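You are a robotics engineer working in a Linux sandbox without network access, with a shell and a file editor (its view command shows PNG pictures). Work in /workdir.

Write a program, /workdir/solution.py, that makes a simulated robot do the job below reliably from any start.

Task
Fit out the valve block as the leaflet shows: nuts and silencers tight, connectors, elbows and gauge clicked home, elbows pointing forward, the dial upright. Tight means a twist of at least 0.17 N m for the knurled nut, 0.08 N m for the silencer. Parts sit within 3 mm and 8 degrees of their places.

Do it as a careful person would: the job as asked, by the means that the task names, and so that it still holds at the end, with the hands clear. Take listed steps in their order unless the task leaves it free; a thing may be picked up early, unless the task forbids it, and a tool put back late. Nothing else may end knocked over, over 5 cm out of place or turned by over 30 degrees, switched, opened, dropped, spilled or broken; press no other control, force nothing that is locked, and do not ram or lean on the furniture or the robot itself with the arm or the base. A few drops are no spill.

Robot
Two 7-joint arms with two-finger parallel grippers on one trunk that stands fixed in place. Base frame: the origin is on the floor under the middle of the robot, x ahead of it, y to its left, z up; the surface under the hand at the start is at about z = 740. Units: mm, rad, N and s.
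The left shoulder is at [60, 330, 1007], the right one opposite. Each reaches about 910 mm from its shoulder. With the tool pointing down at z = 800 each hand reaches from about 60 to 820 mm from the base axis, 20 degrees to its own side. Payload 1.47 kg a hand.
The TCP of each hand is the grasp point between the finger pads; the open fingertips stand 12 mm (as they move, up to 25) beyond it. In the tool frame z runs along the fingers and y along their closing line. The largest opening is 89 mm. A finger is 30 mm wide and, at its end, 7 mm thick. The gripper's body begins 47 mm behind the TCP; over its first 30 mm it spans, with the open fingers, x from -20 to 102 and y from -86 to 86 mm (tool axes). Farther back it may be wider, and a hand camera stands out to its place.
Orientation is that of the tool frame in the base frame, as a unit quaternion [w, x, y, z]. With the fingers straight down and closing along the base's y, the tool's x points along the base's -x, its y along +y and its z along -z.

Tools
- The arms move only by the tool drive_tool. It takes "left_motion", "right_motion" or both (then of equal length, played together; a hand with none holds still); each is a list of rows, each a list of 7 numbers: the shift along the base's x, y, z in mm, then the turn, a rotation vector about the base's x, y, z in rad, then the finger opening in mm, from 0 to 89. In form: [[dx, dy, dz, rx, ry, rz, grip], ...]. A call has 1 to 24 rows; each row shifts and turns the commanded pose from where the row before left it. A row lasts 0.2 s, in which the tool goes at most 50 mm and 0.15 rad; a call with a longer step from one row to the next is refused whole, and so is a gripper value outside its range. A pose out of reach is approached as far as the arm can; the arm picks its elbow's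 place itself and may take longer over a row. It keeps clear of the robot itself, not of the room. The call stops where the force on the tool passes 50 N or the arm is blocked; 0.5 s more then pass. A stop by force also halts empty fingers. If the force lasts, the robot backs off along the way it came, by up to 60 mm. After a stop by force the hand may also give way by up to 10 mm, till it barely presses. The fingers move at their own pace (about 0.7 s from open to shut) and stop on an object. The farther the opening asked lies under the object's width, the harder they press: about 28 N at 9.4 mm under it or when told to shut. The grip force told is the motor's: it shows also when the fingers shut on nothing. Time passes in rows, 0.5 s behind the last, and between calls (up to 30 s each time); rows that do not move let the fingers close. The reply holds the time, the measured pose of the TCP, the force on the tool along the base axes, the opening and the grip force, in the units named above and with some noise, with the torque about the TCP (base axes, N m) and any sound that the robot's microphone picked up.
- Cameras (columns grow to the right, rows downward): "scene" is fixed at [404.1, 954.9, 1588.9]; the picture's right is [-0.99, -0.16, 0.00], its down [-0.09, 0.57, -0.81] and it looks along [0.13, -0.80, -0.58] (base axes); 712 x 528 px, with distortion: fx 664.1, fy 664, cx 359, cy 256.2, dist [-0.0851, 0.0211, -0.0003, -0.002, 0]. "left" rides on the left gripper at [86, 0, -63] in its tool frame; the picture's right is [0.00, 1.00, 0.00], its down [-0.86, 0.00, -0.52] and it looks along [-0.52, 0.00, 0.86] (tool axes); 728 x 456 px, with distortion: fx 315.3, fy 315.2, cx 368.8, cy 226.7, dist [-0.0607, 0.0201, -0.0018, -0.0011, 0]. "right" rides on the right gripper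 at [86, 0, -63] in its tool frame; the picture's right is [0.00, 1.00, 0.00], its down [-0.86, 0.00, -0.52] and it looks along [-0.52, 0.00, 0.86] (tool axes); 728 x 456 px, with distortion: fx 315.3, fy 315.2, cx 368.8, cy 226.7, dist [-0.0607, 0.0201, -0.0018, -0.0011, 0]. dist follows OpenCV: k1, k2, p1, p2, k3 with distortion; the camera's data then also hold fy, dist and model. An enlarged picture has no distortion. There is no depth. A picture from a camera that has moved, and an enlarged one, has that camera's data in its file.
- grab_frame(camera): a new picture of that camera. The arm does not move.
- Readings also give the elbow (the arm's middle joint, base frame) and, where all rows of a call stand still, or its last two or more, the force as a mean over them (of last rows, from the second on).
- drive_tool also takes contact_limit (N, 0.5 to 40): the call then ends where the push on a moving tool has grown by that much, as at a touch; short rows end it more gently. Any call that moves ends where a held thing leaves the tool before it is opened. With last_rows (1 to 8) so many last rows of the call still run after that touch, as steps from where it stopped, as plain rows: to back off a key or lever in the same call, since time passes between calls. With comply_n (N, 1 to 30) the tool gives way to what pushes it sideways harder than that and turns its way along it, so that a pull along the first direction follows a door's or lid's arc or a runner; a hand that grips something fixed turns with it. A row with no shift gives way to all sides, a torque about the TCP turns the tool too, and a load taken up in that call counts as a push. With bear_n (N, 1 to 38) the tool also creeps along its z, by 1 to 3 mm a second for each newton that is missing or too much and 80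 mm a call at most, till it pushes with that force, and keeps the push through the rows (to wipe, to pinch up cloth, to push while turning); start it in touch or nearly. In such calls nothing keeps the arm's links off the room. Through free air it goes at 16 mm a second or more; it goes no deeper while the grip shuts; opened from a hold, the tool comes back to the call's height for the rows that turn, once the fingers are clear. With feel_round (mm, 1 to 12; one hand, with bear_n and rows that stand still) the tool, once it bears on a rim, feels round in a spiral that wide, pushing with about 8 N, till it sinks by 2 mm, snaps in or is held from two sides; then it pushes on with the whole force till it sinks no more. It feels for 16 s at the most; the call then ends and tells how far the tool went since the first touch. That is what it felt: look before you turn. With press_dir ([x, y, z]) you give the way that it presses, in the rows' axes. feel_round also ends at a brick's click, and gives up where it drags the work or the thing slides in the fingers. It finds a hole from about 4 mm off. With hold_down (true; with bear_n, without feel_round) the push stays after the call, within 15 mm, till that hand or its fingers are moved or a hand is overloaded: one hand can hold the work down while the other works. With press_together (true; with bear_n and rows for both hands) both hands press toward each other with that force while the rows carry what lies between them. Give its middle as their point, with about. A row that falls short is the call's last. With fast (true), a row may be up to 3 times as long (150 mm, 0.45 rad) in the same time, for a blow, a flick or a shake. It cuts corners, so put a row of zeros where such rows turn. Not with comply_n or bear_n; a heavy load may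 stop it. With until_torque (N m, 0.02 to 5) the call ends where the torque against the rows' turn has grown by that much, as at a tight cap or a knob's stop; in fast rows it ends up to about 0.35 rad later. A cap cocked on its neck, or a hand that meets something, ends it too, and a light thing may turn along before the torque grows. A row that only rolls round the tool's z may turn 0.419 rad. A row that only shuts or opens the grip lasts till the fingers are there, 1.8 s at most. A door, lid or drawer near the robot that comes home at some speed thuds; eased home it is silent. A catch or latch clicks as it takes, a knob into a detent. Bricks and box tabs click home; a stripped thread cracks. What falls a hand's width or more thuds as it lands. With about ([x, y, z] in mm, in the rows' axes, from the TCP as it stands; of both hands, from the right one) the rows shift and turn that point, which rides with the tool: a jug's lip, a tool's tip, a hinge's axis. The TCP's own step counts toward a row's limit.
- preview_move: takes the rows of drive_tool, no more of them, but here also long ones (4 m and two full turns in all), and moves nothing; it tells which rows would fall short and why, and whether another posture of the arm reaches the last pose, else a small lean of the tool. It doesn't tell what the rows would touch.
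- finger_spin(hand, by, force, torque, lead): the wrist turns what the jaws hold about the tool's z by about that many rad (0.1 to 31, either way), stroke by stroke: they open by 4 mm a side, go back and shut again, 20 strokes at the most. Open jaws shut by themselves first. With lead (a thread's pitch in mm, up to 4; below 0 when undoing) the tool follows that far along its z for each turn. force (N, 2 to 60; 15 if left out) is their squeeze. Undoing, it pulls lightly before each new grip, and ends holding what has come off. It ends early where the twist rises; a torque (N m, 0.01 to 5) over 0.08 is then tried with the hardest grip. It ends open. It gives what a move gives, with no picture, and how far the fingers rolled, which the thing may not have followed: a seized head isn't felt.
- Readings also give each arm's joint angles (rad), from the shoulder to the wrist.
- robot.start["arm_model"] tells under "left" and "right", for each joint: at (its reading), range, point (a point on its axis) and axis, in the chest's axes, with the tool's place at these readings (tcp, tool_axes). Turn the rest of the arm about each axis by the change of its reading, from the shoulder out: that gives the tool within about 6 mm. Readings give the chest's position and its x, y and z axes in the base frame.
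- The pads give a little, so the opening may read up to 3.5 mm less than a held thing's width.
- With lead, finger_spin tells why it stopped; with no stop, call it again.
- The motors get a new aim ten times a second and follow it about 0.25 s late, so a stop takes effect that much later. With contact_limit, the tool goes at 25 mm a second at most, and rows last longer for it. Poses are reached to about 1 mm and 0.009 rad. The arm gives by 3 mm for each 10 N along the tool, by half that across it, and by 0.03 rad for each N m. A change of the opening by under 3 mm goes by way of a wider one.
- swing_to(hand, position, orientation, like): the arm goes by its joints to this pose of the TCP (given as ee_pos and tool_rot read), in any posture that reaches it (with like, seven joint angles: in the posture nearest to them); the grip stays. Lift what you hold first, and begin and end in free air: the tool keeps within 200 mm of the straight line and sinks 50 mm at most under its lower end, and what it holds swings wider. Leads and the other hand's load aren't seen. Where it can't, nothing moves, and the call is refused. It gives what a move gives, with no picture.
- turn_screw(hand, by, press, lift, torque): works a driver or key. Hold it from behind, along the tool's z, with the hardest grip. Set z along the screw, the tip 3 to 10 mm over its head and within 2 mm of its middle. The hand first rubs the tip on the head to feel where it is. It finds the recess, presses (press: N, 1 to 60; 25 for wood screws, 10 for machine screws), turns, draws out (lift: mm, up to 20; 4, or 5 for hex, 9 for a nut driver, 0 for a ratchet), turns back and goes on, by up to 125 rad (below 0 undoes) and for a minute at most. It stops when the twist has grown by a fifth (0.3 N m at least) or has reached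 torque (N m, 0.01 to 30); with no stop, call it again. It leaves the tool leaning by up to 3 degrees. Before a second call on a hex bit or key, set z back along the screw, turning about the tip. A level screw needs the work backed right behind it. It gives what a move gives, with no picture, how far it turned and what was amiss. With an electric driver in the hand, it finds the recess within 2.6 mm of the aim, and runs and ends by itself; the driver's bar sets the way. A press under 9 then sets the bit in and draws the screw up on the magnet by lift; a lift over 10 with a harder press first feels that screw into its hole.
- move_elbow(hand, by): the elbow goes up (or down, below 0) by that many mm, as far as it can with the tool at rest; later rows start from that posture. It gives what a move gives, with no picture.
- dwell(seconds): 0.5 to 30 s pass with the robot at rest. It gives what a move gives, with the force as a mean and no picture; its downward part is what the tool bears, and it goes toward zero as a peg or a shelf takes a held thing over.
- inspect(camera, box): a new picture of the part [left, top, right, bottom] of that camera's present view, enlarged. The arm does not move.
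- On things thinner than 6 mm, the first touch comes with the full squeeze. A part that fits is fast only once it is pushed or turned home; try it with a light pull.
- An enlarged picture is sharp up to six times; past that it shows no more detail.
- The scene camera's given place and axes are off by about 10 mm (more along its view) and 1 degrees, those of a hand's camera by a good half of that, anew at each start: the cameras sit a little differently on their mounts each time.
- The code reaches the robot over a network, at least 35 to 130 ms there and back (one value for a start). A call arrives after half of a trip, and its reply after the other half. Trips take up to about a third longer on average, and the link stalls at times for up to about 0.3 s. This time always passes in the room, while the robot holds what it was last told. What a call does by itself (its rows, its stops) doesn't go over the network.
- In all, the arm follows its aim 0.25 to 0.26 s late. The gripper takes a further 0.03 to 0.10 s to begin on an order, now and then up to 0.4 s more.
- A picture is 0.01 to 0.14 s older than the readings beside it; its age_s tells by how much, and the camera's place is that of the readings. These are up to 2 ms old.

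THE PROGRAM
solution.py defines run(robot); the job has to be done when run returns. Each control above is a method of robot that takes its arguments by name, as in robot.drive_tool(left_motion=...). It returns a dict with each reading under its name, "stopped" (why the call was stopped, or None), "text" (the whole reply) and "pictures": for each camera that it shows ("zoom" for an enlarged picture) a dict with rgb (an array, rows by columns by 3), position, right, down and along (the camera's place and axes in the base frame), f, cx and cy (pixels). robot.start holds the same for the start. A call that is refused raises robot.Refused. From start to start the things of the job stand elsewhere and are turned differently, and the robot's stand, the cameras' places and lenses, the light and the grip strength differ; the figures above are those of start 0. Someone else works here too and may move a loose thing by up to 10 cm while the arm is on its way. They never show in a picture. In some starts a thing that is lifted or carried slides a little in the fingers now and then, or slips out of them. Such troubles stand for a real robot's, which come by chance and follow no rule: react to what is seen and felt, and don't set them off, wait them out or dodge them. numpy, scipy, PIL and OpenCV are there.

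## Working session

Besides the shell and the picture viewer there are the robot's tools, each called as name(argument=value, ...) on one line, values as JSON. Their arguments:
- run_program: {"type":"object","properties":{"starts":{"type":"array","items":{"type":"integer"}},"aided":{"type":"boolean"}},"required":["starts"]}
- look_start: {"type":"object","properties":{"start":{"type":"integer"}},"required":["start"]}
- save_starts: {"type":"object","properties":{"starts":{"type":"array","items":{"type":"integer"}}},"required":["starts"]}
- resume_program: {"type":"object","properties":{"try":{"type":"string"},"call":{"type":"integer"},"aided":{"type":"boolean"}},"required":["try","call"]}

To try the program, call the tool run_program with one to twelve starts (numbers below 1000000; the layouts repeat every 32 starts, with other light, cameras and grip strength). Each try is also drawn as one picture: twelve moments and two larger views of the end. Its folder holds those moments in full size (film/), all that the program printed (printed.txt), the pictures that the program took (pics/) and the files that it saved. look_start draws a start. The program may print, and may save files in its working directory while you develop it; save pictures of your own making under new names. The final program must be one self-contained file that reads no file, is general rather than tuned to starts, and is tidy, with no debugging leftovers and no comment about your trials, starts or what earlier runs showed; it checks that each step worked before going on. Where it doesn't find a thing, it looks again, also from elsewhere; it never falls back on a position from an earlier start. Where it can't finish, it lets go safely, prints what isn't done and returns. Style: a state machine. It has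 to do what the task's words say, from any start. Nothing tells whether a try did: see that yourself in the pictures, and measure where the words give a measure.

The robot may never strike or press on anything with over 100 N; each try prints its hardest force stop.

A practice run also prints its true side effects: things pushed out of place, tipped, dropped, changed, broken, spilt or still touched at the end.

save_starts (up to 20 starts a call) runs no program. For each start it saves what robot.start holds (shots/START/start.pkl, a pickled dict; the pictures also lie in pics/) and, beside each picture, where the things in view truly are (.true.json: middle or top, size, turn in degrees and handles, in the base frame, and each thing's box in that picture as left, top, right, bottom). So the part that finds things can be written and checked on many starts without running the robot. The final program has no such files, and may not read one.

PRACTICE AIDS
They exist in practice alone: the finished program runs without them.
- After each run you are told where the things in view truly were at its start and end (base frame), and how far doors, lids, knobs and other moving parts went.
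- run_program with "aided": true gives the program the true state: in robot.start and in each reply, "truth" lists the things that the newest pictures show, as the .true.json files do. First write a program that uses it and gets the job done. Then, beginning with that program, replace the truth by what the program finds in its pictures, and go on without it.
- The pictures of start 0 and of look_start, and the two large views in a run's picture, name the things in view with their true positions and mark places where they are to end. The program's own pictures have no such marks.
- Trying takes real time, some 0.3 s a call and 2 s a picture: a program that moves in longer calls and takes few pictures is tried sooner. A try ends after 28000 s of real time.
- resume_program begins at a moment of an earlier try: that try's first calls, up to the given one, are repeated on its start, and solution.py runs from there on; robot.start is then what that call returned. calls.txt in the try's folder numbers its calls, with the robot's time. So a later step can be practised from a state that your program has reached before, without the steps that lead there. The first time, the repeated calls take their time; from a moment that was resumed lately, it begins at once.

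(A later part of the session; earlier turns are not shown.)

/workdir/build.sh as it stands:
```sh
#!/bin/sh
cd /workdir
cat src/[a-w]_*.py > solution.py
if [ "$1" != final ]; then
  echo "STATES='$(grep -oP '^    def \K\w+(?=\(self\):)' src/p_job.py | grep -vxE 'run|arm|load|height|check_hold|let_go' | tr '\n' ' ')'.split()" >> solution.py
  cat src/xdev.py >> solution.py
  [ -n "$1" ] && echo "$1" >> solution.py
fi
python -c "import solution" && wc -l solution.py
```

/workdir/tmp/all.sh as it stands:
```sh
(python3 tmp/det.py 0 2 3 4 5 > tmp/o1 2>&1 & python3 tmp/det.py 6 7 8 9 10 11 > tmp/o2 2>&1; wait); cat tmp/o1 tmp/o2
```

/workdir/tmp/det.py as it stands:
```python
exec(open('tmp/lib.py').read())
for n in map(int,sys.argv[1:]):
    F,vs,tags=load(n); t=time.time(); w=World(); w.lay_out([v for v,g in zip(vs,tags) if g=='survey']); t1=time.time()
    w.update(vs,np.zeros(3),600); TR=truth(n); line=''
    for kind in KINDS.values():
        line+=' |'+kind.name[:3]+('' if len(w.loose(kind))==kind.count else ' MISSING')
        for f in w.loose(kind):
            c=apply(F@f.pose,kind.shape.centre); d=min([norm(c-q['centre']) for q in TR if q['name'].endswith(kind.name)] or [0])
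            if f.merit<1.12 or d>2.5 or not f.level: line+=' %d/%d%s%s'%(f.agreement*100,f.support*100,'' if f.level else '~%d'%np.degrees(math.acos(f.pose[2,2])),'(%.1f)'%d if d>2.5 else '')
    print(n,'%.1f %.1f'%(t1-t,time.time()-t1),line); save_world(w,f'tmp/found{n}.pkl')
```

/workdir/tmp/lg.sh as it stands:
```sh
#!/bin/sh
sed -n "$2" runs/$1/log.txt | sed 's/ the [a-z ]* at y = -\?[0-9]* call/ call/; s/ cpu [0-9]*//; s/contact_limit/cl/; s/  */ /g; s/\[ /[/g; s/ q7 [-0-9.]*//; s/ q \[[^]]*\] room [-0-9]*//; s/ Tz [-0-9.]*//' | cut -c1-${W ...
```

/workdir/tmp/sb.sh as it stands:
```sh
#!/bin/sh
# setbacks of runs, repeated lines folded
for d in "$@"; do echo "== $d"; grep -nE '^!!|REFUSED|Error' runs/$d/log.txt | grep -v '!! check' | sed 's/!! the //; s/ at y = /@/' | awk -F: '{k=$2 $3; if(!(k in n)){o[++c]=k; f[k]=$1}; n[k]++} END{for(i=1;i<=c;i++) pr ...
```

```bash
cd /workdir; sh tmp/all.sh | cut -c1-220; sed -n '/def fit_in_hand/,/^def sharpen/p' src/l_find.py
```

```text
0 1.8 10.7  |coi |gau |nut |red |blu 43/68~89 |sil 89/75~0 |con
2 1.6 8.8  |coi 77/98~0 |gau |nut |red 55/97~101 |blu |sil |con
3 1.5 8.8  |coi |gau |nut |red |blu 64/90~79 |sil |con
4 1.5 8.2  |coi |gau |nut |red |blu |sil |con
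5 1.5 8.3  |coi |gau |nut |red 24/75 |blu |sil |con
6 1.8 10.2  |coi |gau 83/93~51 |nut |red |blu |sil |con
7 1.6 7.8  |coi |gau |nut |red 67/86~103 |blu |sil |con
8 1.6 8.7  |coi |gau |nut |red |blu |sil |con
9 1.5 8.0  |coi |gau 76/82~1 |nut |red |blu 56/82~95 |sil |con
10 1.6 7.9  |coi 72/91~0 |gau |nut |red |blu 65/83~73 |sil 89/94~46 |con
11 1.7 8.0  |coi |gau |nut |red |blu |sil |con
def fit_in_hand(kind, held, view, width):
    """How a part sits between the pads: about as it was taken, unless the picture shows that it slid."""
    fingers = [(finger_shape(width - 3), view.tool)]        # edges close by the pads mislead
    axes = np.kron(np.eye(2), view.tool[:3, :3])
    firm, slack = (axes @ np.diag(np.square(spread)) @ axes.T
                   for spread in ((1.5, 0.5, 0.5, 0.004, 0.02, 0.02), (5, 0.5, 5, 0.004, 0.15, 0.02)))

    def fit(guess, spread, reaches=(2, 1.3, 0.8, 0.5, 0.3), count=300):
        return fit_part(kind, guess, [view], reaches, spread, count, fingers, True)

    taken, slid = fit(view.tool @ held, firm), fit(view.tool @ held, slack)
    if max(taken.support, slid.support) < 0.8:
        starts = [fit(view.tool @ shift(x, 0, z) @ turn(angle * Y) @ held, slack, (2.5, 1.5, 0.8), 120)
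                  for x in range(-9, 10, 3) for z in (-3, 2, 7, 12) for angle in (-0.25, 0, 0.25)]
        slid = fit(max(starts, key=lambda start: start.support).pose, slack)
    return slid if slid.support > taken.support + 0.06 else taken


def sharpen(kind, pose, level, evidence, blockers):
```

```bash
cd /workdir; cat tmp/det.py; cat src/i_chain.py | sed -n 1,75p
```

```text
exec(open('tmp/lib.py').read())
for n in map(int,sys.argv[1:]):
    F,vs,tags=load(n); t=time.time(); w=World(); w.lay_out([v for v,g in zip(vs,tags) if g=='survey']); t1=time.time()
    w.update(vs,np.zeros(3),600); TR=truth(n); line=''
    for kind in KINDS.values():
        line+=' |'+kind.name[:3]+('' if len(w.loose(kind))==kind.count else ' MISSING')
        for f in w.loose(kind):
            c=apply(F@f.pose,kind.shape.centre); d=min([norm(c-q['centre']) for q in TR if q['name'].endswith(kind.name)] or [0])
            if f.merit<1.12 or d>2.5 or not f.level: line+=' %d/%d%s%s'%(f.agreement*100,f.support*100,'' if f.level else '~%d'%np.degrees(math.acos(f.pose[2,2])),'(%.1f)'%d if d>2.5 else '')
    print(n,'%.1f %.1f'%(t1-t,time.time()-t1),line); save_world(w,f'tmp/found{n}.pkl')
# -------------------------------------------------------------------------------- kinematics

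# Balls that cover the right arm's links: link, place from the shoulder with all joints at 0, radius.
ARM_BALLS = np.array([(1, 0, 85, 0, 62), (1, 0, 75, 70, 55), (1, 0, 30, 140, 55), (2, 0, 0, 200, 55),
                      (2, 52.5, 5, 293, 62), (3, 52.5, -75, 293, 55), (3, 20, -65, 350, 52),
                      (3, -10, -25, 400, 52), (4, -25, 0, 470, 48), (4, -25, -45, 530, 38),
                      (4, -25, -80, 580, 35), (4, -25, -72, 635, 42), (5, -25, 5, 635, 50),
                      (5, -101, 0, 635, 46), (5, -101, 0, 690, 42)])


class Chain:
    """The seven joints of an arm. Its methods take many postures or poses at a time."""

    def __init__(self, model, chest, side):
        self.range = np.array(model["range"])
        self.range[3, 0] = 0.45
        self.limits = self.range + (0.1, -0.1)
        self.limits[3, 0], self.limits[4] = 0.7, (-1.9, 1.9)
        self.set_joints(unit(np.array(model["axis"])) @ chest[:3, :3].T, apply(chest, model["point"]))
        undo = self.links(-np.array([model["at"]]))[0]
        tool = frame(Rotation.from_matrix(np.array(model["tool_axes"]).T).as_matrix(), model["tcp"])
        self.tool = undo[6] @ chest @ tool
        self.set_joints(np.einsum("jab,jb->ja", undo[:, :3, :3], self.axes),
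                        np.einsum("jab,jb->ja", undo[:, :3, :3], self.points) + undo[:, :3, 3])
        self.shoulder = self.points[1]
        self.roll_sense = np.sign(self.axes[6] @ self.tool[:3, 2])
        self.ball_places = self.shoulder + ARM_BALLS[:, 1:4] * (1, -side, 1)

    def set_joints(self, axes, points):
        self.axes, self.points = axes, points
        self.twists = np.zeros((7, 4, 4))
        self.twists[:, :3, :3] = np.cross(np.eye(3), axes[:, None])
        self.twists[:, :3, 3] = np.cross(points, axes)

    def links(self, joints):
        """How each link is moved from where it lies with all joints at 0."""
        angles = joints[..., None, None]
        moved = np.eye(4) + np.sin(angles) * self.twists + (1 - np.cos(angles)) * (self.twists @ self.twists)
        for k in range(1, 7):
            moved[:, k] = moved[:, k - 1] @ moved[:, k]
        return moved

    def tool_poses(self, joints):
        return self.links(joints)[:, 6] @ self.tool

    def balls(self, joints):
        moved = self.links(joints)[:, ARM_BALLS[:, 0].astype(int)]
        return np.einsum("nkab,kb->nka", moved[..., :3, :3], self.ball_places) + moved[..., :3, 3]

    def solve(self, poses, swivel=0.0, start=None):
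        """Postures for poses of the tool, and which of them exist. The third joint is at swivel, or as in a start."""
        limits = self.limits if start is None else self.range
        free = [0, 1, 3, 4, 5]
        outward = poses[:, :3, 3] - 200 * poses[:, :3, 2] - self.shoulder
        joints = np.tile([0.0, 0.0, swivel, 2.0, 0.0, 1.0, 0.0], (len(poses), 1))
        joints[:, 0] = np.arctan2(outward[:, 1], outward[:, 0]) * self.axes[0, 2] - swivel
        if start is not None:
            joints[:, :6] = start[:6]
        for _ in range(18):
            links = self.links(joints)
            tools = links[:, 6] @ self.tool
            errors = np.hstack([(poses[:, :3, 3] - tools[:, :3, 3]) / 300, poses[:, :3, 2] - tools[:, :3, 2]])
            links = links[:, free]
            axes = np.einsum("njab,jb->nja", links[..., :3, :3], self.axes[free])
            points = np.einsum("njab,jb->nja", links[..., :3, :3], self.points[free]) + links[..., :3, 3]
            slopes = np.concatenate([np.cross(axes, tools[:, None, :3, 3] - points) / 300,
                                     np.cross(axes, tools[:, None, :3, 2])], 2)
            steps = np.linalg.solve(slopes @ slopes.transpose(0, 2, 1) + 2e-3 * np.eye(5), slopes @ errors[..., None])
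            joints[:, free] += steps[..., 0] / np.maximum(1, np.abs(steps).max(1) / 0.5)
            joints = np.clip(joints, *limits.T)
        roll = np.einsum("nab,na->nb", tools[:, :3, :2], poses[:, :3, 0])
        joints[:, 6] = np.arctan2(roll[:, 1], roll[:, 0]) * self.roll_sense
        return joints, (norm(errors) < 0.004) & (np.abs(joints[:, 6]) < limits[6, 1])
```

```bash
cd /workdir; ./build.sh; du -sh runs; df -h /workdir | tail -1
```

```text
2573 solution.py
1.8G	runs
/dev/vda        252G  3.4G   78G   5% /
```

run_program(starts=[1,13,16,17,18,19,20,21])

```text
start 1: the program ran to its end; ended at 3494 s after 1939 calls; force stops 0; side effects: none; picture: runs/024_start1/film.png
truly, at the start (base frame, mm): solenoid coil middle [317.0, 65.0, 757.0], turned 149.0 degrees; solenoid coil middle [469.0, 280.0, 757.0], turned 180.0 degrees; solenoid coil middle [447.0, -39.0, 757.0], turned -13.0 degrees; solenoid coil middle [406.0, 155.0, 761.0], turned -98.0 degrees; knurled nut middle [456.0, -141.0, 746.0], turned -123.0 degrees; coil connector middle [530.0, -381.0, 758.0], turned 164.0 degrees; blue elbow middle [346.0, -380.0, 747.0], turned -141.0 degrees; knurled nut middle [570.0, -446.0, 750.0], turned 78.0 degrees; coil connector middle [660.0, -509.0, 754.0], turned -26.0 degrees; red elbow middle [298.0, -303.0, 747.0], turned 126.0 degrees; knurled nut middle [650.0, -77.0, 746.0], turned -177.0 degrees; coil connector middle [426.0, -272.0, 754.0], turned 4.0 degrees; blue elbow middle [619.0, -22.0, 747.0], turned -49.0 degrees; knurled nut middle [440.0, -213.0, 746.0], turned 171.0 degrees; coil connector middle [639.0, -347.0, 754.0], turned -16.0 degrees; red elbow middle [522.0, -297.0, 765.0], turned 161.0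 degrees
truly, at the end (base frame, mm): solenoid coil middle [535.0, -167.0, 787.0], turned -90.0 degrees; solenoid coil middle [535.0, -59.0, 787.0], turned -90.0 degrees; solenoid coil middle [535.0, -221.0, 787.0], turned -90.0 degrees; solenoid coil middle [535.0, -113.0, 787.0], turned -90.0 degrees; knurled nut middle [548.0, -113.0, 810.0], turned -127.0 degrees; coil connector middle [519.0, -167.0, 797.0], turned 179.0 degrees; blue elbow middle [478.0, -167.0, 778.0], turned -90.0 degrees; knurled nut middle [548.0, -221.0, 810.0], turned 68.0 degrees; coil connector middle [519.0, -221.0, 797.0], turned 0.0 degrees; red elbow middle [478.0, -113.0, 778.0], turned -90.0 degrees; knurled nut middle [548.0, -59.0, 810.0], turned 174.0 degrees; coil connector middle [519.0, -59.0, 797.0], turned 0.0 degrees; blue elbow middle [478.0, -59.0, 778.0], turned -90.0 degrees; knurled nut middle [548.0, -167.0, 810.0], turned 158.0 degrees; coil connector middle [519.0, -113.0, 797.0], turned 0.0 degrees; red elbow middle [478.0, -221.0, 778.0], turned -91.0 degrees
t 3494 cpu 262 calls 1939 effort {'silencer130': 24, 'silencer-130': 24, 'nut-81': 4, 'blue elbow81': 3, 'blue elbow-27': 3} left ['silencer at y = 130']

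start 13: the program ran to its end; ended at 1743 s after 512 calls; force stops 0; side effects: none; picture: runs/024_start13/film.png
truly, at the start (base frame, mm): solenoid coil middle [407.0, 130.0, 757.0], turned 111.0 degrees; solenoid coil middle [804.0, 134.0, 757.0], turned 32.0 degrees; solenoid coil middle [662.0, 89.0, 761.0], turned -94.0 degrees; solenoid coil middle [530.0, -159.0, 757.0], turned -71.0 degrees; knurled nut middle [395.0, -478.0, 746.0], turned -74.0 degrees; coil connector middle [431.0, -357.0, 754.0], turned -24.0 degrees; blue elbow middle [722.0, -223.0, 747.0], turned 156.0 degrees; knurled nut middle [395.0, -415.0, 746.0], turned -7.0 degrees; coil connector middle [681.0, -317.0, 754.0], turned 34.0 degrees; red elbow middle [399.0, -64.0, 747.0], turned 109.0 degrees; knurled nut middle [736.0, -531.0, 746.0], turned 2.0 degrees; coil connector middle [402.0, -275.0, 754.0], turned 44.0 degrees; blue elbow middle [664.0, 133.0, 751.0], turned -175.0 degrees; knurled nut middle [540.0, -249.0, 746.0], turned -161.0 degrees; coil connector middle [520.0, -379.0, 758.0], turned -64.0 degrees; red elbow middle [533.0, -28.0, 747.0], turned -95.0 degrees
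truly, at the end (base frame, mm): solenoid coil middle [635.0, -59.0, 787.0], turned -90.0 degrees; solenoid coil middle [635.0, -221.0, 787.0], turned -90.0 degrees; solenoid coil middle [634.0, -113.0, 787.0], turned -90.0 degrees; solenoid coil middle [635.0, -167.0, 787.0], turned -90.0 degrees; knurled nut middle [470.0, -117.0, 766.0], turned -3.0 degrees; coil connector middle [431.0, -357.0, 754.0], turned -24.0 degrees; blue elbow middle [722.0, -223.0, 747.0], turned 156.0 degrees; knurled nut middle [648.0, -113.0, 810.0], turned 9.0 degrees; coil connector middle [681.0, -317.0, 754.0], turned 34.0 degrees; red elbow middle [399.0, -64.0, 747.0], turned 109.0 degrees; knurled nut middle [471.0, -207.0, 766.0], turned -3.0 degrees; coil connector middle [402.0, -275.0, 754.0], turned 44.0 degrees; blue elbow middle [664.0, 133.0, 751.0], turned -173.0 degrees; knurled nut middle [648.0, -59.0, 810.0], turned -170.0 degrees; coil connector middle [520.0, -379.0, 758.0], turned -64.0 degrees; red elbow middle [533.0, -28.0, 747.0], turned -95.0 degrees
note(self.robot.swing_to(hand=self.hand, position=told[:3, 3].tolist(),
                        ~~~~~~~~~~~~~~~~~~~^^^^^^^^^^^^^^^^^^^^^^^^^^^^^^^^^^^^^^^^^^^^^^^
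                                            orientation=[w, x, y, z], like=joints.tolist()))
                                            ^^^^^^^^^^^^^^^^^^^^^^^^^^^^^^^^^^^^^^^^^^^^^^^
  File "solution.py", line 2526, in f
    if _N[0]>_MAXC or _SB[0]>_MAXSB or time.time()-_T0>_LIMIT: raise RuntimeError('dev limit')
                                                               ^^^^^^^^^^^^^^^^^^^^^^^^^^^^^^^
RuntimeError: dev limit

t 1743 cpu 1046 calls 513 effort {'coil-81': 3, 'nut-27': 25, 'nut-81': 21} left ['nut at y = -27', 'nut at y = -81', 'connector at y = 81', 'connector at y = 27', 'connector at y = -27', 'connector at y = -81', 'blue elbow at y = 81', 'red elbow at y = 27', 'blue elbow at y = -27', 'red elbow at y = -81', 'gauge at y = 130']

start 16: the program ran to its end; ended at 2428 s after 935 calls; force stops 0; side effects: none; picture: runs/024_start16/film.png
truly, at the start (base frame, mm): solenoid coil middle [388.0, -80.0, 757.0], turned -109.0 degrees; solenoid coil middle [423.0, 329.0, 757.0], turned 14.0 degrees; solenoid coil middle [259.0, 176.0, 757.0], turned 102.0 degrees; solenoid coil middle [594.0, 56.0, 757.0], turned 169.0 degrees; knurled nut middle [413.0, -369.0, 750.0], turned 35.0 degrees; coil connector middle [389.0, -454.0, 754.0], turned 83.0 degrees; blue elbow middle [251.0, -172.0, 747.0], turned -159.0 degrees; knurled nut middle [534.0, -120.0, 746.0], turned 4.0 degrees; coil connector middle [341.0, -387.0, 758.0], turned -124.0 degrees; red elbow middle [255.0, 99.0, 747.0], turned -161.0 degrees; knurled nut middle [256.0, -96.0, 746.0], turned -41.0 degrees; coil connector middle [253.0, -271.0, 754.0], turned -123.0 degrees; blue elbow middle [599.0, -225.0, 747.0], turned -41.0 degrees; knurled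 nut middle [554.0, -14.0, 746.0], turned -70.0 degrees; coil connector middle [388.0, -240.0, 754.0], turned 3.0 degrees; red elbow middle [262.0, -36.0, 747.0], turned 46.0 degrees
truly, at the end (base frame, mm): solenoid coil middle [484.0, -171.0, 787.0], turned -90.0 degrees; solenoid coil middle [484.0, -8.0, 787.0], turned -90.0 degrees; solenoid coil middle [485.0, -63.0, 787.0], turned -90.0 degrees; solenoid coil middle [485.0, -117.0, 787.0], turned -90.0 degrees; knurled nut middle [498.0, -171.0, 810.0], turned 38.0 degrees; coil connector middle [467.0, -171.0, 797.0], turned 90.0 degrees; blue elbow middle [428.0, -9.0, 778.0], turned -90.0 degrees; knurled nut middle [320.0, -67.0, 766.0], turned 4.0 degrees; coil connector middle [469.0, -117.0, 797.0], turned 0.0 degrees; red elbow middle [428.0, -63.0, 778.0], turned -90.0 degrees; knurled nut middle [498.0, -63.0, 810.0], turned -64.0 degrees; coil connector middle [469.0, -63.0, 797.0], turned -90.0 degrees; blue elbow middle [428.0, -117.0, 778.0], turned -90.0 degrees; knurled nut middle [498.0, -9.0, 810.0], turned -86.0 degrees; coil connector middle [468.0, -8.0, 797.0], turned -1.0 degrees; red elbow middle [428.0, -171.0, 778.0], turned -90.0 degrees
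t 2428 cpu 809 calls 935 effort {'nut27': 3, 'nut-27': 24, 'nut-81': 10, 'red elbow27': 3, 'blue elbow-27': 3, 'red elbow-81': 3} left ['nut at y = -27']

start 17: the program ran to its end; ended at 3363 s after 1826 calls; force stops 1, the hardest at 50 N; side effects: none; picture: runs/024_start17/film.png
truly, at the start (base frame, mm): solenoid coil middle [300.0, -35.0, 757.0], turned -80.0 degrees; solenoid coil middle [630.0, -109.0, 757.0], turned -118.0 degrees; solenoid coil middle [644.0, 67.0, 757.0], turned -8.0 degrees; solenoid coil middle [470.0, 35.0, 761.0], turned -115.0 degrees; knurled nut middle [508.0, -603.0, 746.0], turned 102.0 degrees; coil connector middle [428.0, -612.0, 754.0], turned -88.0 degrees; blue elbow middle [446.0, -295.0, 747.0], turned -79.0 degrees; knurled nut middle [299.0, -225.0, 746.0], turned 72.0 degrees; coil connector middle [385.0, -511.0, 758.0], turned 35.0 degrees; red elbow middle [299.0, -120.0, 747.0], turned -48.0 degrees; knurled nut middle [379.0, -610.0, 746.0], turned -153.0 degrees; coil connector middle [298.0, -444.0, 754.0], turned 115.0 degrees; blue elbow middle [437.0, -68.0, 747.0], turned -101.0 degrees; knurled nut middle [512.0, -417.0, 749.0], turned 8.0 degrees; coil connector middle [435.0, -356.0, 754.0], turned -27.0 degrees; red elbow middle [288.0, -359.0, 747.0], turned 164.0 degrees
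truly, at the end (base frame, mm): solenoid coil middle [535.0, -213.0, 787.0], turned -90.0 degrees; solenoid coil middle [534.0, -321.0, 787.0], turned -90.0 degrees; solenoid coil middle [535.0, -267.0, 787.0], turned -90.0 degrees; solenoid coil middle [535.0, -159.0, 787.0], turned -90.0 degrees; knurled nut middle [370.0, -216.0, 766.0], turned 150.0 degrees; coil connector middle [428.0, -612.0, 754.0], turned -88.0 degrees; blue elbow middle [446.0, -295.0, 747.0], turned -79.0 degrees; knurled nut middle [548.0, -159.0, 810.0], turned 39.0 degrees; coil connector middle [385.0, -511.0, 758.0], turned 35.0 degrees; red elbow middle [299.0, -120.0, 747.0], turned -48.0 degrees; knurled nut middle [379.0, -610.0, 746.0], turned -153.0 degrees; coil connector middle [298.0, -444.0, 754.0], turned 115.0 degrees; blue elbow middle [437.0, -68.0, 747.0], turned -101.0 degrees; knurled nut middle [548.0, -213.0, 810.0], turned 102.0 degrees; coil connector middle [435.0, -356.0, 754.0], turned -27.0 degrees; red elbow middle [288.0, -359.0, 747.0], turned 164.0 degrees
note(self.robot.swing_to(hand=self.hand, position=told[:3, 3].tolist(),
                        ~~~~~~~~~~~~~~~~~~~^^^^^^^^^^^^^^^^^^^^^^^^^^^^^^^^^^^^^^^^^^^^^^^
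                                            orientation=[w, x, y, z], like=joints.tolist()))
                                            ^^^^^^^^^^^^^^^^^^^^^^^^^^^^^^^^^^^^^^^^^^^^^^^
  File "solution.py", line 2526, in f
    if _N[0]>_MAXC or _SB[0]>_MAXSB or time.time()-_T0>_LIMIT: raise RuntimeError('dev limit')
                                                               ^^^^^^^^^^^^^^^^^^^^^^^^^^^^^^^
RuntimeError: dev limit

t 3363 cpu 690 calls 1827 effort {'silencer130': 24, 'silencer-130': 24, 'coil81': 12, 'coil27': 12, 'coil-27': 12, 'coil-81': 3, 'nut-27': 16} left ['silencer at y = 130', 'silencer at y = -130', 'nut at y = -27', 'nut at y = -81', 'connector at y = 81', 'connector at y = 27', 'connector at y = -27', 'connector at y = -81', 'blue elbow at y = 81', 'red elbow at y = 27', 'blue elbow at y = -27', 'red elbow at y = -81', 'gauge at y = 130']

start 18: the program ran to its end; ended at 1974 s after 847 calls; force stops 0; side effects: none; picture: runs/024_start18/film.png
truly, at the start (base frame, mm): solenoid coil middle [730.0, -147.0, 757.0], turned 41.0 degrees; solenoid coil middle [385.0, -123.0, 757.0], turned -179.0 degrees; solenoid coil middle [544.0, -277.0, 757.0], turned -16.0 degrees; solenoid coil middle [789.0, 88.0, 757.0], turned -148.0 degrees; knurled nut middle [503.0, -597.0, 746.0], turned 119.0 degrees; coil connector middle [388.0, -303.0, 754.0], turned -20.0 degrees; blue elbow middle [643.0, -17.0, 748.0], turned -175.0 degrees; knurled nut middle [391.0, -443.0, 746.0], turned -113.0 degrees; coil connector middle [386.0, -521.0, 754.0], turned -4.0 degrees; red elbow middle [385.0, -250.0, 747.0], turned 177.0 degrees; knurled nut middle [690.0, -364.0, 746.0], turned -121.0 degrees; coil connector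 middle [722.0, -506.0, 754.0], turned -146.0 degrees; blue elbow middle [679.0, -426.0, 751.0], turned -86.0 degrees; knurled nut middle [440.0, -473.0, 746.0], turned -108.0 degrees; coil connector middle [498.0, -516.0, 758.0], turned 9.0 degrees; red elbow middle [546.0, -109.0, 747.0], turned 66.0 degrees
truly, at the end (base frame, mm): solenoid coil middle [634.0, -267.0, 787.0], turned -91.0 degrees; solenoid coil middle [635.0, -213.0, 787.0], turned -90.0 degrees; solenoid coil middle [635.0, -321.0, 787.0], turned -90.0 degrees; solenoid coil middle [635.0, -158.0, 787.0], turned -90.0 degrees; knurled nut middle [648.0, -321.0, 810.0], turned 132.0 degrees; coil connector middle [619.0, -158.0, 797.0], turned 0.0 degrees; blue elbow middle [578.0, -159.0, 778.0], turned -89.0 degrees; knurled nut middle [648.0, -213.0, 810.0], turned -110.0 degrees; coil connector middle [619.0, -321.0, 797.0], turned 0.0 degrees; red elbow middle [578.0, -321.0, 778.0], turned -90.0 degrees; knurled nut middle [648.0, -159.0, 810.0], turned -133.0 degrees; coil connector middle [618.0, -213.0, 797.0], turned 0.0 degrees; blue elbow middle [578.0, -267.0, 777.0], turned -90.0 degrees; knurled nut middle [648.0, -267.0, 810.0], turned -98.0 degrees; coil connector middle [618.0, -266.0, 797.0], turned -1.0 degrees; red elbow middle [578.0, -213.0, 778.0], turned -90.0 degrees
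t 1974 cpu 84 calls 847 effort {'blue elbow81': 3, 'red elbow27': 3, 'blue elbow-27': 3, 'red elbow-81': 6} left []

start 19: the program ran to its end; ended at 1665 s after 405 calls; force stops 0; side effects: none; picture: runs/024_start19/film.png
truly, at the start (base frame, mm): solenoid coil middle [561.0, 45.0, 757.0], turned 152.0 degrees; solenoid coil middle [547.0, -156.0, 757.0], turned 16.0 degrees; solenoid coil middle [384.0, -182.0, 757.0], turned -141.0 degrees; solenoid coil middle [417.0, 233.0, 757.0], turned -128.0 degrees; knurled nut middle [257.0, -289.0, 746.0], turned -5.0 degrees; coil connector middle [386.0, -258.0, 754.0], turned 104.0 degrees; blue elbow middle [302.0, 191.0, 747.0], turned 70.0 degrees; knurled nut middle [363.0, -538.0, 746.0], turned -102.0 degrees; coil connector middle [489.0, -554.0, 754.0], turned -58.0 degrees; red elbow middle [400.0, -66.0, 747.0], turned -7.0 degrees; knurled nut middle [450.0, -353.0, 749.0], turned -164.0 degrees; coil connector middle [270.0, -410.0, 754.0], turned -128.0 degrees; blue elbow middle [486.0, 21.0, 752.0], turned -53.0 degrees; knurled nut middle [479.0, -502.0, 750.0], turned 176.0 degrees; coil connector middle [591.0, -517.0, 754.0], turned 8.0 degrees; red elbow middle [575.0, -246.0, 747.0], turned -141.0 degrees
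truly, at the end (base frame, mm): solenoid coil middle [484.0, -163.0, 787.0], turned -89.0 degrees; solenoid coil middle [485.0, -217.0, 787.0], turned -89.0 degrees; solenoid coil middle [484.0, -271.0, 787.0], turned -90.0 degrees; solenoid coil middle [485.0, -109.0, 787.0], turned -90.0 degrees; knurled nut middle [320.0, -255.0, 766.0], turned 15.0 degrees; coil connector middle [386.0, -258.0, 754.0], turned 104.0 degrees; blue elbow middle [302.0, 191.0, 747.0], turned 70.0 degrees; knurled nut middle [498.0, -163.0, 810.0], turned -80.0 degrees; coil connector middle [489.0, -554.0, 754.0], turned -58.0 degrees; red elbow middle [400.0, -66.0, 747.0], turned -7.0 degrees; knurled nut middle [450.0, -353.0, 749.0], turned -164.0 degrees; coil connector middle [270.0, -410.0, 754.0], turned -128.0 degrees; blue elbow middle [325.0, -162.0, 767.0], turned -54.0 degrees; knurled nut middle [498.0, -109.0, 810.0], turned -155.0 degrees; coil connector middle [591.0, -517.0, 754.0], turned 8.0 degrees; red elbow middle [575.0, -246.0, 747.0], turned -141.0 degrees
note(self.robot.swing_to(hand=self.hand, position=told[:3, 3].tolist(),
                        ~~~~~~~~~~~~~~~~~~~^^^^^^^^^^^^^^^^^^^^^^^^^^^^^^^^^^^^^^^^^^^^^^^
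                                            orientation=[w, x, y, z], like=joints.tolist()))
                                            ^^^^^^^^^^^^^^^^^^^^^^^^^^^^^^^^^^^^^^^^^^^^^^^
  File "solution.py", line 2526, in f
    if _N[0]>_MAXC or _SB[0]>_MAXSB or time.time()-_T0>_LIMIT: raise RuntimeError('dev limit')
                                                               ^^^^^^^^^^^^^^^^^^^^^^^^^^^^^^^
RuntimeError: dev limit

t 1665 cpu 984 calls 406 effort {'nut81': 4, 'nut-27': 25, 'nut-81': 17} left ['nut at y = -27', 'nut at y = -81', 'connector at y = 81', 'connector at y = 27', 'connector at y = -27', 'connector at y = -81', 'blue elbow at y = 81', 'red elbow at y = 27', 'blue elbow at y = -27', 'red elbow at y = -81', 'gauge at y = 130']

start 20: the program ran to its end; ended at 1904 s after 874 calls; force stops 0; side effects: none; picture: runs/024_start20/film.png
truly, at the start (base frame, mm): solenoid coil middle [517.0, 209.0, 757.0], turned 95.0 degrees; solenoid coil middle [307.0, 79.0, 757.0], turned -91.0 degrees; solenoid coil middle [634.0, 120.0, 757.0], turned 26.0 degrees; solenoid coil middle [296.0, -20.0, 757.0], turned -62.0 degrees; knurled nut middle [458.0, -59.0, 746.0], turned 165.0 degrees; coil connector middle [420.0, -357.0, 758.0], turned 18.0 degrees; blue elbow middle [513.0, 92.0, 751.0], turned -21.0 degrees; knurled nut middle [283.0, -218.0, 746.0], turned 67.0 degrees; coil connector middle [477.0, -508.0, 754.0], turned 132.0 degrees; red elbow middle [322.0, -140.0, 747.0], turned -142.0 degrees; knurled nut middle [579.0, -407.0, 750.0], turned 177.0 degrees; coil connector middle [460.0, -396.0, 758.0], turned 173.0 degrees; blue elbow middle [613.0, -7.0, 747.0], turned 31.0 degrees; knurled nut middle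 [624.0, -178.0, 746.0], turned -42.0 degrees; coil connector middle [523.0, -445.0, 758.0], turned -47.0 degrees; red elbow middle [636.0, -99.0, 747.0], turned 47.0 degrees
truly, at the end (base frame, mm): solenoid coil middle [534.0, -59.0, 787.0], turned -90.0 degrees; solenoid coil middle [534.0, -167.0, 787.0], turned -89.0 degrees; solenoid coil middle [534.0, -113.0, 787.0], turned -90.0 degrees; solenoid coil middle [535.0, -221.0, 787.0], turned -91.0 degrees; knurled nut middle [548.0, -59.0, 810.0], turned 144.0 degrees; coil connector middle [518.0, -59.0, 797.0], turned 90.0 degrees; blue elbow middle [478.0, -59.0, 778.0], turned -90.0 degrees; knurled nut middle [548.0, -167.0, 810.0], turned 30.0 degrees; coil connector middle [519.0, -220.0, 797.0], turned 89.0 degrees; red elbow middle [478.0, -221.0, 778.0], turned -90.0 degrees; knurled nut middle [548.0, -221.0, 810.0], turned 174.0 degrees; coil connector middle [517.0, -113.0, 797.0], turned 180.0 degrees; blue elbow middle [478.0, -167.0, 778.0], turned -90.0 degrees; knurled nut middle [548.0, -113.0, 810.0], turned -68.0 degrees; coil connector middle [518.0, -167.0, 797.0], turned 1.0 degrees; red elbow middle [478.0, -113.0, 778.0], turned -90.0 degrees
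t 1904 cpu 79 calls 874 effort {'nut81': 3, 'nut-81': 5, 'blue elbow81': 3, 'red elbow27': 3, 'red elbow-81': 4} left []

start 21: the program ran to its end; ended at 406 s after 156 calls; force stops 0; side effects: none; picture: runs/024_start21/film.png
truly, at the start (base frame, mm): solenoid coil middle [568.0, 38.0, 757.0], turned 170.0 degrees; solenoid coil middle [359.0, 205.0, 761.0], turned 176.0 degrees; solenoid coil middle [249.0, 37.0, 757.0], turned 13.0 degrees; solenoid coil middle [472.0, 304.0, 757.0], turned 85.0 degrees; knurled nut middle [640.0, -351.0, 746.0], turned -18.0 degrees; coil connector middle [231.0, -425.0, 754.0], turned 147.0 degrees; blue elbow middle [451.0, 78.0, 747.0], turned 173.0 degrees; knurled nut middle [362.0, -100.0, 746.0], turned 163.0 degrees; coil connector middle [388.0, -309.0, 758.0], turned 141.0 degrees; red elbow middle [318.0, -356.0, 752.0], turned -160.0 degrees; knurled nut middle [458.0, -454.0, 746.0], turned 110.0 degrees; coil connector middle [257.0, -309.0, 754.0], turned -172.0 degrees; blue elbow middle [562.0, 144.0, 754.0], turned 6.0 degrees; knurled nut middle [590.0, -78.0, 746.0], turned -96.0 degrees; coil connector middle [539.0, -91.0, 754.0], turned 50.0 degrees; red elbow middle [355.0, -456.0, 747.0], turned 126.0 degrees
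truly, at the end (base frame, mm): solenoid coil middle [568.0, 38.0, 757.0], turned 170.0 degrees; solenoid coil middle [359.0, 205.0, 761.0], turned 176.0 degrees; solenoid coil middle [249.0, 37.0, 757.0], turned 13.0 degrees; solenoid coil middle [472.0, 304.0, 757.0], turned 85.0 degrees; knurled nut middle [640.0, -351.0, 746.0], turned -18.0 degrees; blue elbow middle [451.0, 78.0, 747.0], turned 173.0 degrees; knurled nut middle [362.0, -100.0, 746.0], turned 163.0 degrees; coil connector middle [388.0, -309.0, 758.0], turned 141.0 degrees; red elbow middle [318.0, -356.0, 752.0], turned -160.0 degrees; knurled nut middle [458.0, -454.0, 746.0], turned 110.0 degrees; coil connector middle [257.0, -309.0, 754.0], turned -172.0 degrees; blue elbow middle [562.0, 144.0, 754.0], turned 6.0 degrees; knurled nut middle [590.0, -78.0, 746.0], turned -96.0 degrees; coil connector middle [539.0, -91.0, 754.0], turned 50.0 degrees; red elbow middle [355.0, -456.0, 747.0], turned 126.0 degrees; silencer middle [498.0, 40.0, 785.0], turned -70.0 degrees
return self.rows(np.zeros((count, 6)), **options)
           ~~~~~~~~~^^^^^^^^^^^^^^^^^^^^^^^^^^^^^^^^^
  File "solution.py", line 1120, in rows
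    stopped = self.note(self.robot.drive_tool(**{self.hand + "_motion": motion.tolist()}, **options))
                        ~~~~~~~~~~~~~~~~~~~~~^^^^^^^^^^^^^^^^^^^^^^^^^^^^^^^^^^^^^^^^^^^^^^^^^^^^^^^
  File "solution.py", line 2526, in f
    if _N[0]>_MAXC or _SB[0]>_MAXSB or time.time()-_T0>_LIMIT: raise RuntimeError('dev limit')
                                                               ^^^^^^^^^^^^^^^^^^^^^^^^^^^^^^^
RuntimeError: dev limit

t 406 cpu 108 calls 157 effort {'silencer-130': 24, 'coil81': 23} left ['silencer at y = -130', 'coil at y = 81', 'coil at y = 27', 'coil at y = -27', 'coil at y = -81', 'nut at y = 81', 'nut at y = 27', 'nut at y = -27', 'nut at y = -81', 'connector at y = 81', 'connector at y = 27', 'connector at y = -27', 'connector at y = -81', 'blue elbow at y = 81', 'red elbow at y = 27', 'blue elbow at y = -27', 'red elbow at y = -81', 'gauge at y = 130']
```

```bash
cd /workdir; N=12 tmp/sb.sh $(cd runs; ls -d 024_*)
```

```text
== 024_start1
163 silencer@130 the part does not get tight 
175 silencer@130 the part is not where it was x10
900 silencer@-130 the part is not where it was x9
2048 nut@-81 the part does not lie as it did 
2060 nut@-81 the part is not where it was 
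2751 !! Not done the silencer@130. 
== 024_start13
543 nut@-27 there is no way to take the part x10
587 nut@-27 the part is not where it was x3
802 nut@-81 there is no way to take the part x10
935     if _N[0]>_MAXC or _SB[0]>_MAXSB or time.time()-_T0>_LIMIT raise RuntimeError('dev limit') 
937 RuntimeError dev limit 
== 024_start16
399 nut@27 there is no way to take the part 
459 nut@-27 the part is not where it was x4
500 nut@-27 there is no way to take the part x10
743 nut@-81 there is no way to take the part x4
788 nut@-81 the part is not where it was 
1177 red elbow@27 the right arm does not reach 
1581 !! Not done the nut@-27. 
== 024_start17
403 silencer@130 the part is not where it was x4
678 silencer@-130 the part is not where it was x11
1455 coil@81 the left arm was stopped in row 1 (left hand) 
2512 nut@-27 there is no way to take the part x7
2629     if _N[0]>_MAXC or _SB[0]>_MAXSB or time.time()-_T0>_LIMIT raise RuntimeError('dev limit') 
2631 RuntimeError dev limit 
== 024_start18
1135 red elbow@-81 the right arm was stopped in row 24 (right hand) 
== 024_start19
386 nut@81 there is no way to take the part 
524 nut@-27 the part is not where it was 
564 nut@-27 there is no way to take the part x12
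711 nut@-81 there is no way to take the part x8
800 nut@-81 the part is not where it was 
843     if _N[0]>_MAXC or _SB[0]>_MAXSB or time.time()-_T0>_LIMIT raise RuntimeError('dev limit') 
845 RuntimeError dev limit 
== 024_start20
334 nut@81 the part is not where it was x2
559 nut@-81 the right arm was stopped in row 16 (right hand) 
589 nut@-81 the right arm was stopped in row 13 (right hand) 
1299 red elbow@-81 the part no longer sits as it should 
1307 red elbow@-81 the part is not where it was 
== 024_start21
148 silencer@-130 the part does not get tight 
158 silencer@-130 no free way for the right arm x11
246 coil@81 no free way for the right arm x11
362     if _N[0]>_MAXC or _SB[0]>_MAXSB or time.time()-_T0>_LIMIT raise RuntimeError('dev limit') 
364 RuntimeError dev limit 
```

```bash
cd /workdir; W=170 tmp/lg.sh 024_start13 '500,600p' | grep -v "swing . t.* w [0-9.]* $"; echo; W=170 tmp/lg.sh 024_start21 '112,162p'
```

```text
 340 drive r {'cl': 15} t972 [28.2 27.8 77.2] F [0.4 0.6 -0.2] w 38.20 
 342 drive r t974 [28.3 27.6 82.6] F [0.1 0.6 -0.5] w 88.70 
 pic 343 r eye [95. 93. 157.] at [28. 27. 41.]
 fit nut 1 0.96 0.61 [0.11 -0.25 -0.31] [0.01 -0. 7.03]
# choose call 343
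# examine call 343
 pic 345 r eye [-209. -240. 143.] at [-224. -339. -23.]
 fit nut 1 0.94 0.61 [0.21 -0.24 -0.07] [-0. 0. -0.08]
 part [-224.28 -338.96 -23.01] tilt 0 True 0.62 0.94 move right ground 24.50 (6.0, 6.0) lean [15. 15.] tool [5.48 1.47 29.16] goal [-149.96 22.01 -10. ]
# approach call 345
 346 drive r t980 [-223.4 -331.8 68. ] F [0.6 0.5 -0.4] w 37.10 
 pic 349 r eye [-140. -261. 63.] at [-224. -339. -23.]
 fit nut 1 0.98 0.61 [-0.59 -0.37 0.04] [-0. 0. 1.38]
# grasp call 351
 352 drive r {'cl': 5} t986 [-221.1 -335.5 -1.2] F [0.7 0. 0.1] w 37.10 
 353 drive r t987 [-221.1 -335.6 -1.1] F [-0.3 0.1 -0.3] w 24.70 
# carry call 353
 354 drive r {'cl': 15} t988 [-220.9 -334.7 5.9] rel [-74.77 -360.51 -13.07] F [0.7 0.2 -0.1] w 24.70 
 355 drive r t993 [-125.9 -119.7 28.9] rel [22.32 -146.72 9.9 ] F [-0.5 -0.2 -0.4] w 23.70 
 356 drive r t997 [-150.7 27. 36.4] rel [0.65 -0.15 17.45] F [0.8 0.3 0.4] w 23.70 
# set_down call 357
 358 drive r {'cl': 3} t1000 [-150.7 27.8 18.9] rel [0.71 0.56 -0.05] F [-0.2 -0.5 0.5] w 23.70 STOP row 12: 
# release call 358
 359 drive r t1001 [-150.7 27.8 18.9] F [-0.4 -0.5 -0.8] w 36.10 
 360 drive r {'cl': 15} t1003 [-151. 27.6 36.4] F [-0.2 -0.5 0.6] w 36.10 
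# choose call 361
# examine call 361
 362 drive r t1005 [-150.9 27.5 77.8] F [-0.1 0.4 0.9] w 89.00 
 pic 364 r eye [-55. 58. 163.] at [-149. 23. -3.]
 fit nut 1 0.93 0.60 [-0.72 0.87 -0.06] [0. 0. -2.73]
 fit nut 1 0.91 0.47 [0.23 -0.18 -0.12] [0. -0. -1.84]
 fit nut 1 0.96 0.14 [-0.16 -0.15 0. ] [-0. -0. -0.51]
 fit nut 1 0.90 0.12 [-0.16 0.04 -0.16] [0.18 0.98 -0.49]
 fit nut 1 0.65 0.08 [0. -0.02 -0.07] [-0.59 0.73 -1.3 ]
!! the nut at y = -27: there is no way to take the part
# recover call 364
# choose call 364
# examine call 364
 pic 366 r eye [-86. 101. 163.] at [-150. 23. -3.]
 fit nut 1 0.93 0.44 [0.23 -0.35 -0.13] [0. -0. -2.2]
 fit nut 1 0.90 0.44 [-0.97 0.42 -0.15] [0. -0. -0.04]
 fit nut 1 0.62 0.32 [0.19 -0.15 -0.05] [0. -0. 1.8]
 fit nut 1 0.92 0.42 [-0.38 -0.47 -1.03] [-0.09 0.02 -0.39]
 fit nut 1 0.92 0.42 [-0.43 -0.54 -1.13] [-0.15 -0.01 -0.46]
 fit nut 1 0.90 0.26 [-0.89 -0.92 -2.41] [4.88 -4.35 2.4 ]
 fit nut 1 0.74 0.19 [0.69 0.7 0.37] [-3.37 9.5 -0.53]
 fit nut 1 0.70 0.23 [-0.27 0.11 -0.7 ] [-2.71 5.28 -5.1 ]
!! the nut at y = -27: there is no way to take the part
# recover call 366
# choose call 366
# examine call 366
 pic 368 r eye [-86. 101. 163.] at [-150. 23. -3.]
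 fit nut 1 0.93 0.44 [-0.04 -0.01 -0.15] [0. -0. -0.57]
 fit nut 1 0.93 0.44 [-0.15 0.21 -0.16] [0. 0. -4.92]
 fit nut 1 0.97 0.19 [0.5 0.19 -0.04] [0. -0. -0.39]
 fit nut 1 0.93 0.42 [-0.41 -0.51 -1.04] [-0.15 0.23 -0.03]
 fit nut 1 0.93 0.42 [-0.48 -0.58 -1.27] [-0.17 0.2 -1.05]
 fit nut 1 0.98 0.29 [0.09 0.23 0.37] [0.13 -0.7 2.03]
 fit nut 1 0.66 0.24 [-0.08 0.48 -0.09] [-0.63 2.3 -1.71]
 fit nut 1 0.64 0.28 [-0.57 -0.52 -1.04] [-1.16 2.61 1.68]
!! the nut at y = -27: there is no way to take the part
# recover call 368
# choose call 368
# examine call 368
 pic 370 r eye [-87. 101. 162.] at [-151. 23. -4.]
 fit nut 1 1.00 0.26 [0.52 -0.63 0.07] [0. 0. 1.01]
 fit nut 1 0.95 0.49 [0.2 -0.15 -0.11] [0. 0. -3.51]
 fit nut 1 1.00 0.33 [0.33 0.28 0.77] [1.69 0.11 -0.07]
 fit nut 1 0.94 0.44 [-0.6 -0.56 -1.29] [0.26 1.31 -1.14]
!! the nut at y = -27: there is no way to take the part
# recover call 370
# choose call 370
# examine call 370
 pic 372 r eye [-135. 121. 162.] at [-151. 22. -4.]
!! the nut at y = -27: the part is not where it was
# search call 372
 pic 374 r eye [-152. 23. 284.] at [-151. 22. -30.]
 pic 376 r eye [-168. -75. 324.] at [-166. -77. -30.]
 pic 378 r eye [-32. -87. 324.] at [-34. -85. -30.]
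 pic 380 r eye [72. -121. 284.] at [70. -119. -30.]
 pic 382 r eye [135. -275. 283.] at [133. -273. -30.]
 pic 384 r eye [-21. -326. 324.] at [-22. -325. -30.]

 86 swing r t219 [-81. -118.2 72.8] F [-0.3 0. -0.3] w 29.70 
 87 swing r t220 [-81.3 -118.2 44.7] F [0. 0.2 -0.5] w 29.70 
 pic 88 r eye [-1. -103. 101.] at [-81. -118. -7.]
 fit silencer 1 0.86 0.57 [-0.13 0.23 0.04] [0.01 0.01 -0.6 ]
 89 swing r t221 [-81.1 -118. 45. ] F [-0.5 0.5 -0.4] w 29.70 
# grasp call 89
 90 drive r {'cl': 5} t223 [-81.3 -118.1 16.6] F [0.1 0.2 -0.2] w 29.70 
 91 drive r t224 [-81.4 -118.1 16.5] F [0.8 -0.6 -0.5] w 17.70 
# carry call 91
 92 drive r {'cl': 15} t225 [-82.5 -117.7 22.6] rel [-110.18 12.52 -16.19] F [0. 0.6 0. ] w 17.70 
 93 drive r t229 [28.7 -129.6 62.1] rel [1.01 0.38 23.28] F [0. -0.4 0.2] w 17.70 
 94 swing r t230 [28.1 -130.2 60.9] rel [0.41 -0.22 22.08] F [-0.1 0. 0.1] w 17.70 
# aim call 94
 pic 95 r eye [105. -103. 117.] at [28. -130. 18.]
 fit silencer hand 0.74 0.18 [0.15 0.01 0.03] [0.01 -0.07 0. ]
 fit silencer hand 0.77 0.18 [0.36 -0.01 -0.15] [0.01 -1.17 0. ]
 fit silencer hand 0.85 0.17 [0.05 0.02 -0.13] [-0.01 -0.42 -0.1 ]
 fit fixture 1 0.99 0.27 [-0.16 0.16 -0.03] [-0.01 -0.02 0.02]
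# lower call 95
 96 drive r {'cl': 10} t232 [21.3 -131.7 45.5] rel [-0.44 -0.52 9.52] F [-0.4 -0.5 0.2] w 17.70 
 97 swing r t233 [22.2 -130.9 46.5] rel [0.38 0.35 10.51] F [0.4 -0.1 -0.6] w 17.70 
 98 swing r t235 [21.5 -131.6 45.5] rel [-0.33 -0.29 9.51] F [-0.5 0. -0.6] w 17.70 
 99 swing r t236 [21.7 -131.4 46.3] rel [-0.07 0. 10.32] F [-0.3 0.1 -0.5] w 17.70 
 100 drive r {'cl': 4} t237 [20.6 -132.3 42.9] rel [-1.16 -0.97 6.92] F [-0.8 -0.2 0.8] w 17.70 STOP row 5: 
 101 drive r {'feel_round': 4, 'bear_n': 9} t250 [14.5 -123.4 42. ] rel [-7.07 7.81 6.06] F [-0.6 0.4 4. ] w 17.70 | the right tool went since the first touch: [-6.2, 8.7
# screw call 101
 102 drive r {'bear_n': 5} t254 [26.2 -119.5 42. ] rel [-5.66 5.48 6.02] F [2.1 -1.2 6.2] w 17.70 
# tighten call 102
 103 drive r t256 [26.2 -119.1 42. ] F [0. 0.1 1.1] w 29.50 
 104 drive r {'cl': 10} t257 [26.8 -127.8 42.1] F [0.2 -0.2 0.3] w 29.50 
 105 swing r t261 [29. -128.6 47.9] F [0.1 3.2 5.6] w 29.90 
 106 swing r t262 [28.6 -129.1 47.4] F [-0.1 2.8 6.2] w 29.90 
 107 swing r t263 [28.6 -128.7 47. ] F [-0.9 1.9 5.8] w 29.90 
 108 swing r t264 [28.5 -128.3 45.6] F [-1.4 3.5 8.4] w 30.50 
 109 swing r t265 [27.9 -128.9 45.5] F [-0.6 4.2 8.8] w 30.50 
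 110 finge r {'by': 12, 'torque': 0.13} t267 [26.6 -129.2 48.9] F [-0.4 0.1 1. ] w 0.00 STOP the jaws are shut, and hold nothing | fingers rolled: 0.0 / strokes: 0
!! the silencer at y = -130: the part does not get tight
# recover call 110
 111 drive r {'cl': 15} t269 [27.6 -128.6 71.5] F [0.2 0.7 0.1] w 0.00 
 112 swing r t270 [27.1 -128.5 76. ] F [-0.3 -0.3 0.2] w 0.00 
# choose call 112
# examine call 112
 113 drive r t272 [27.6 -128.4 76.4] F [-0.7 -0.3 0.1] w 88.70 
 part [22.1 -124.21 21.33] tilt 1 False 0.81 0.88 move right fit 18 (6.0, 6.0) lean [1. 0.] tool [0. 0. 39.] goal [28. -130. 0.]
# approach call 113
 114 drive r t277 [27.6 -128.5 76.4] F [0.3 -0.3 -0.1] w 29.60 
!! the silencer at y = -130: no free way for the right arm
# recover call 114
# choose call 114
# examine call 114
 115 drive r t279 [27.6 -128.4 76.4] F [-0.8 -0.3 -0.5] w 88.80 
```

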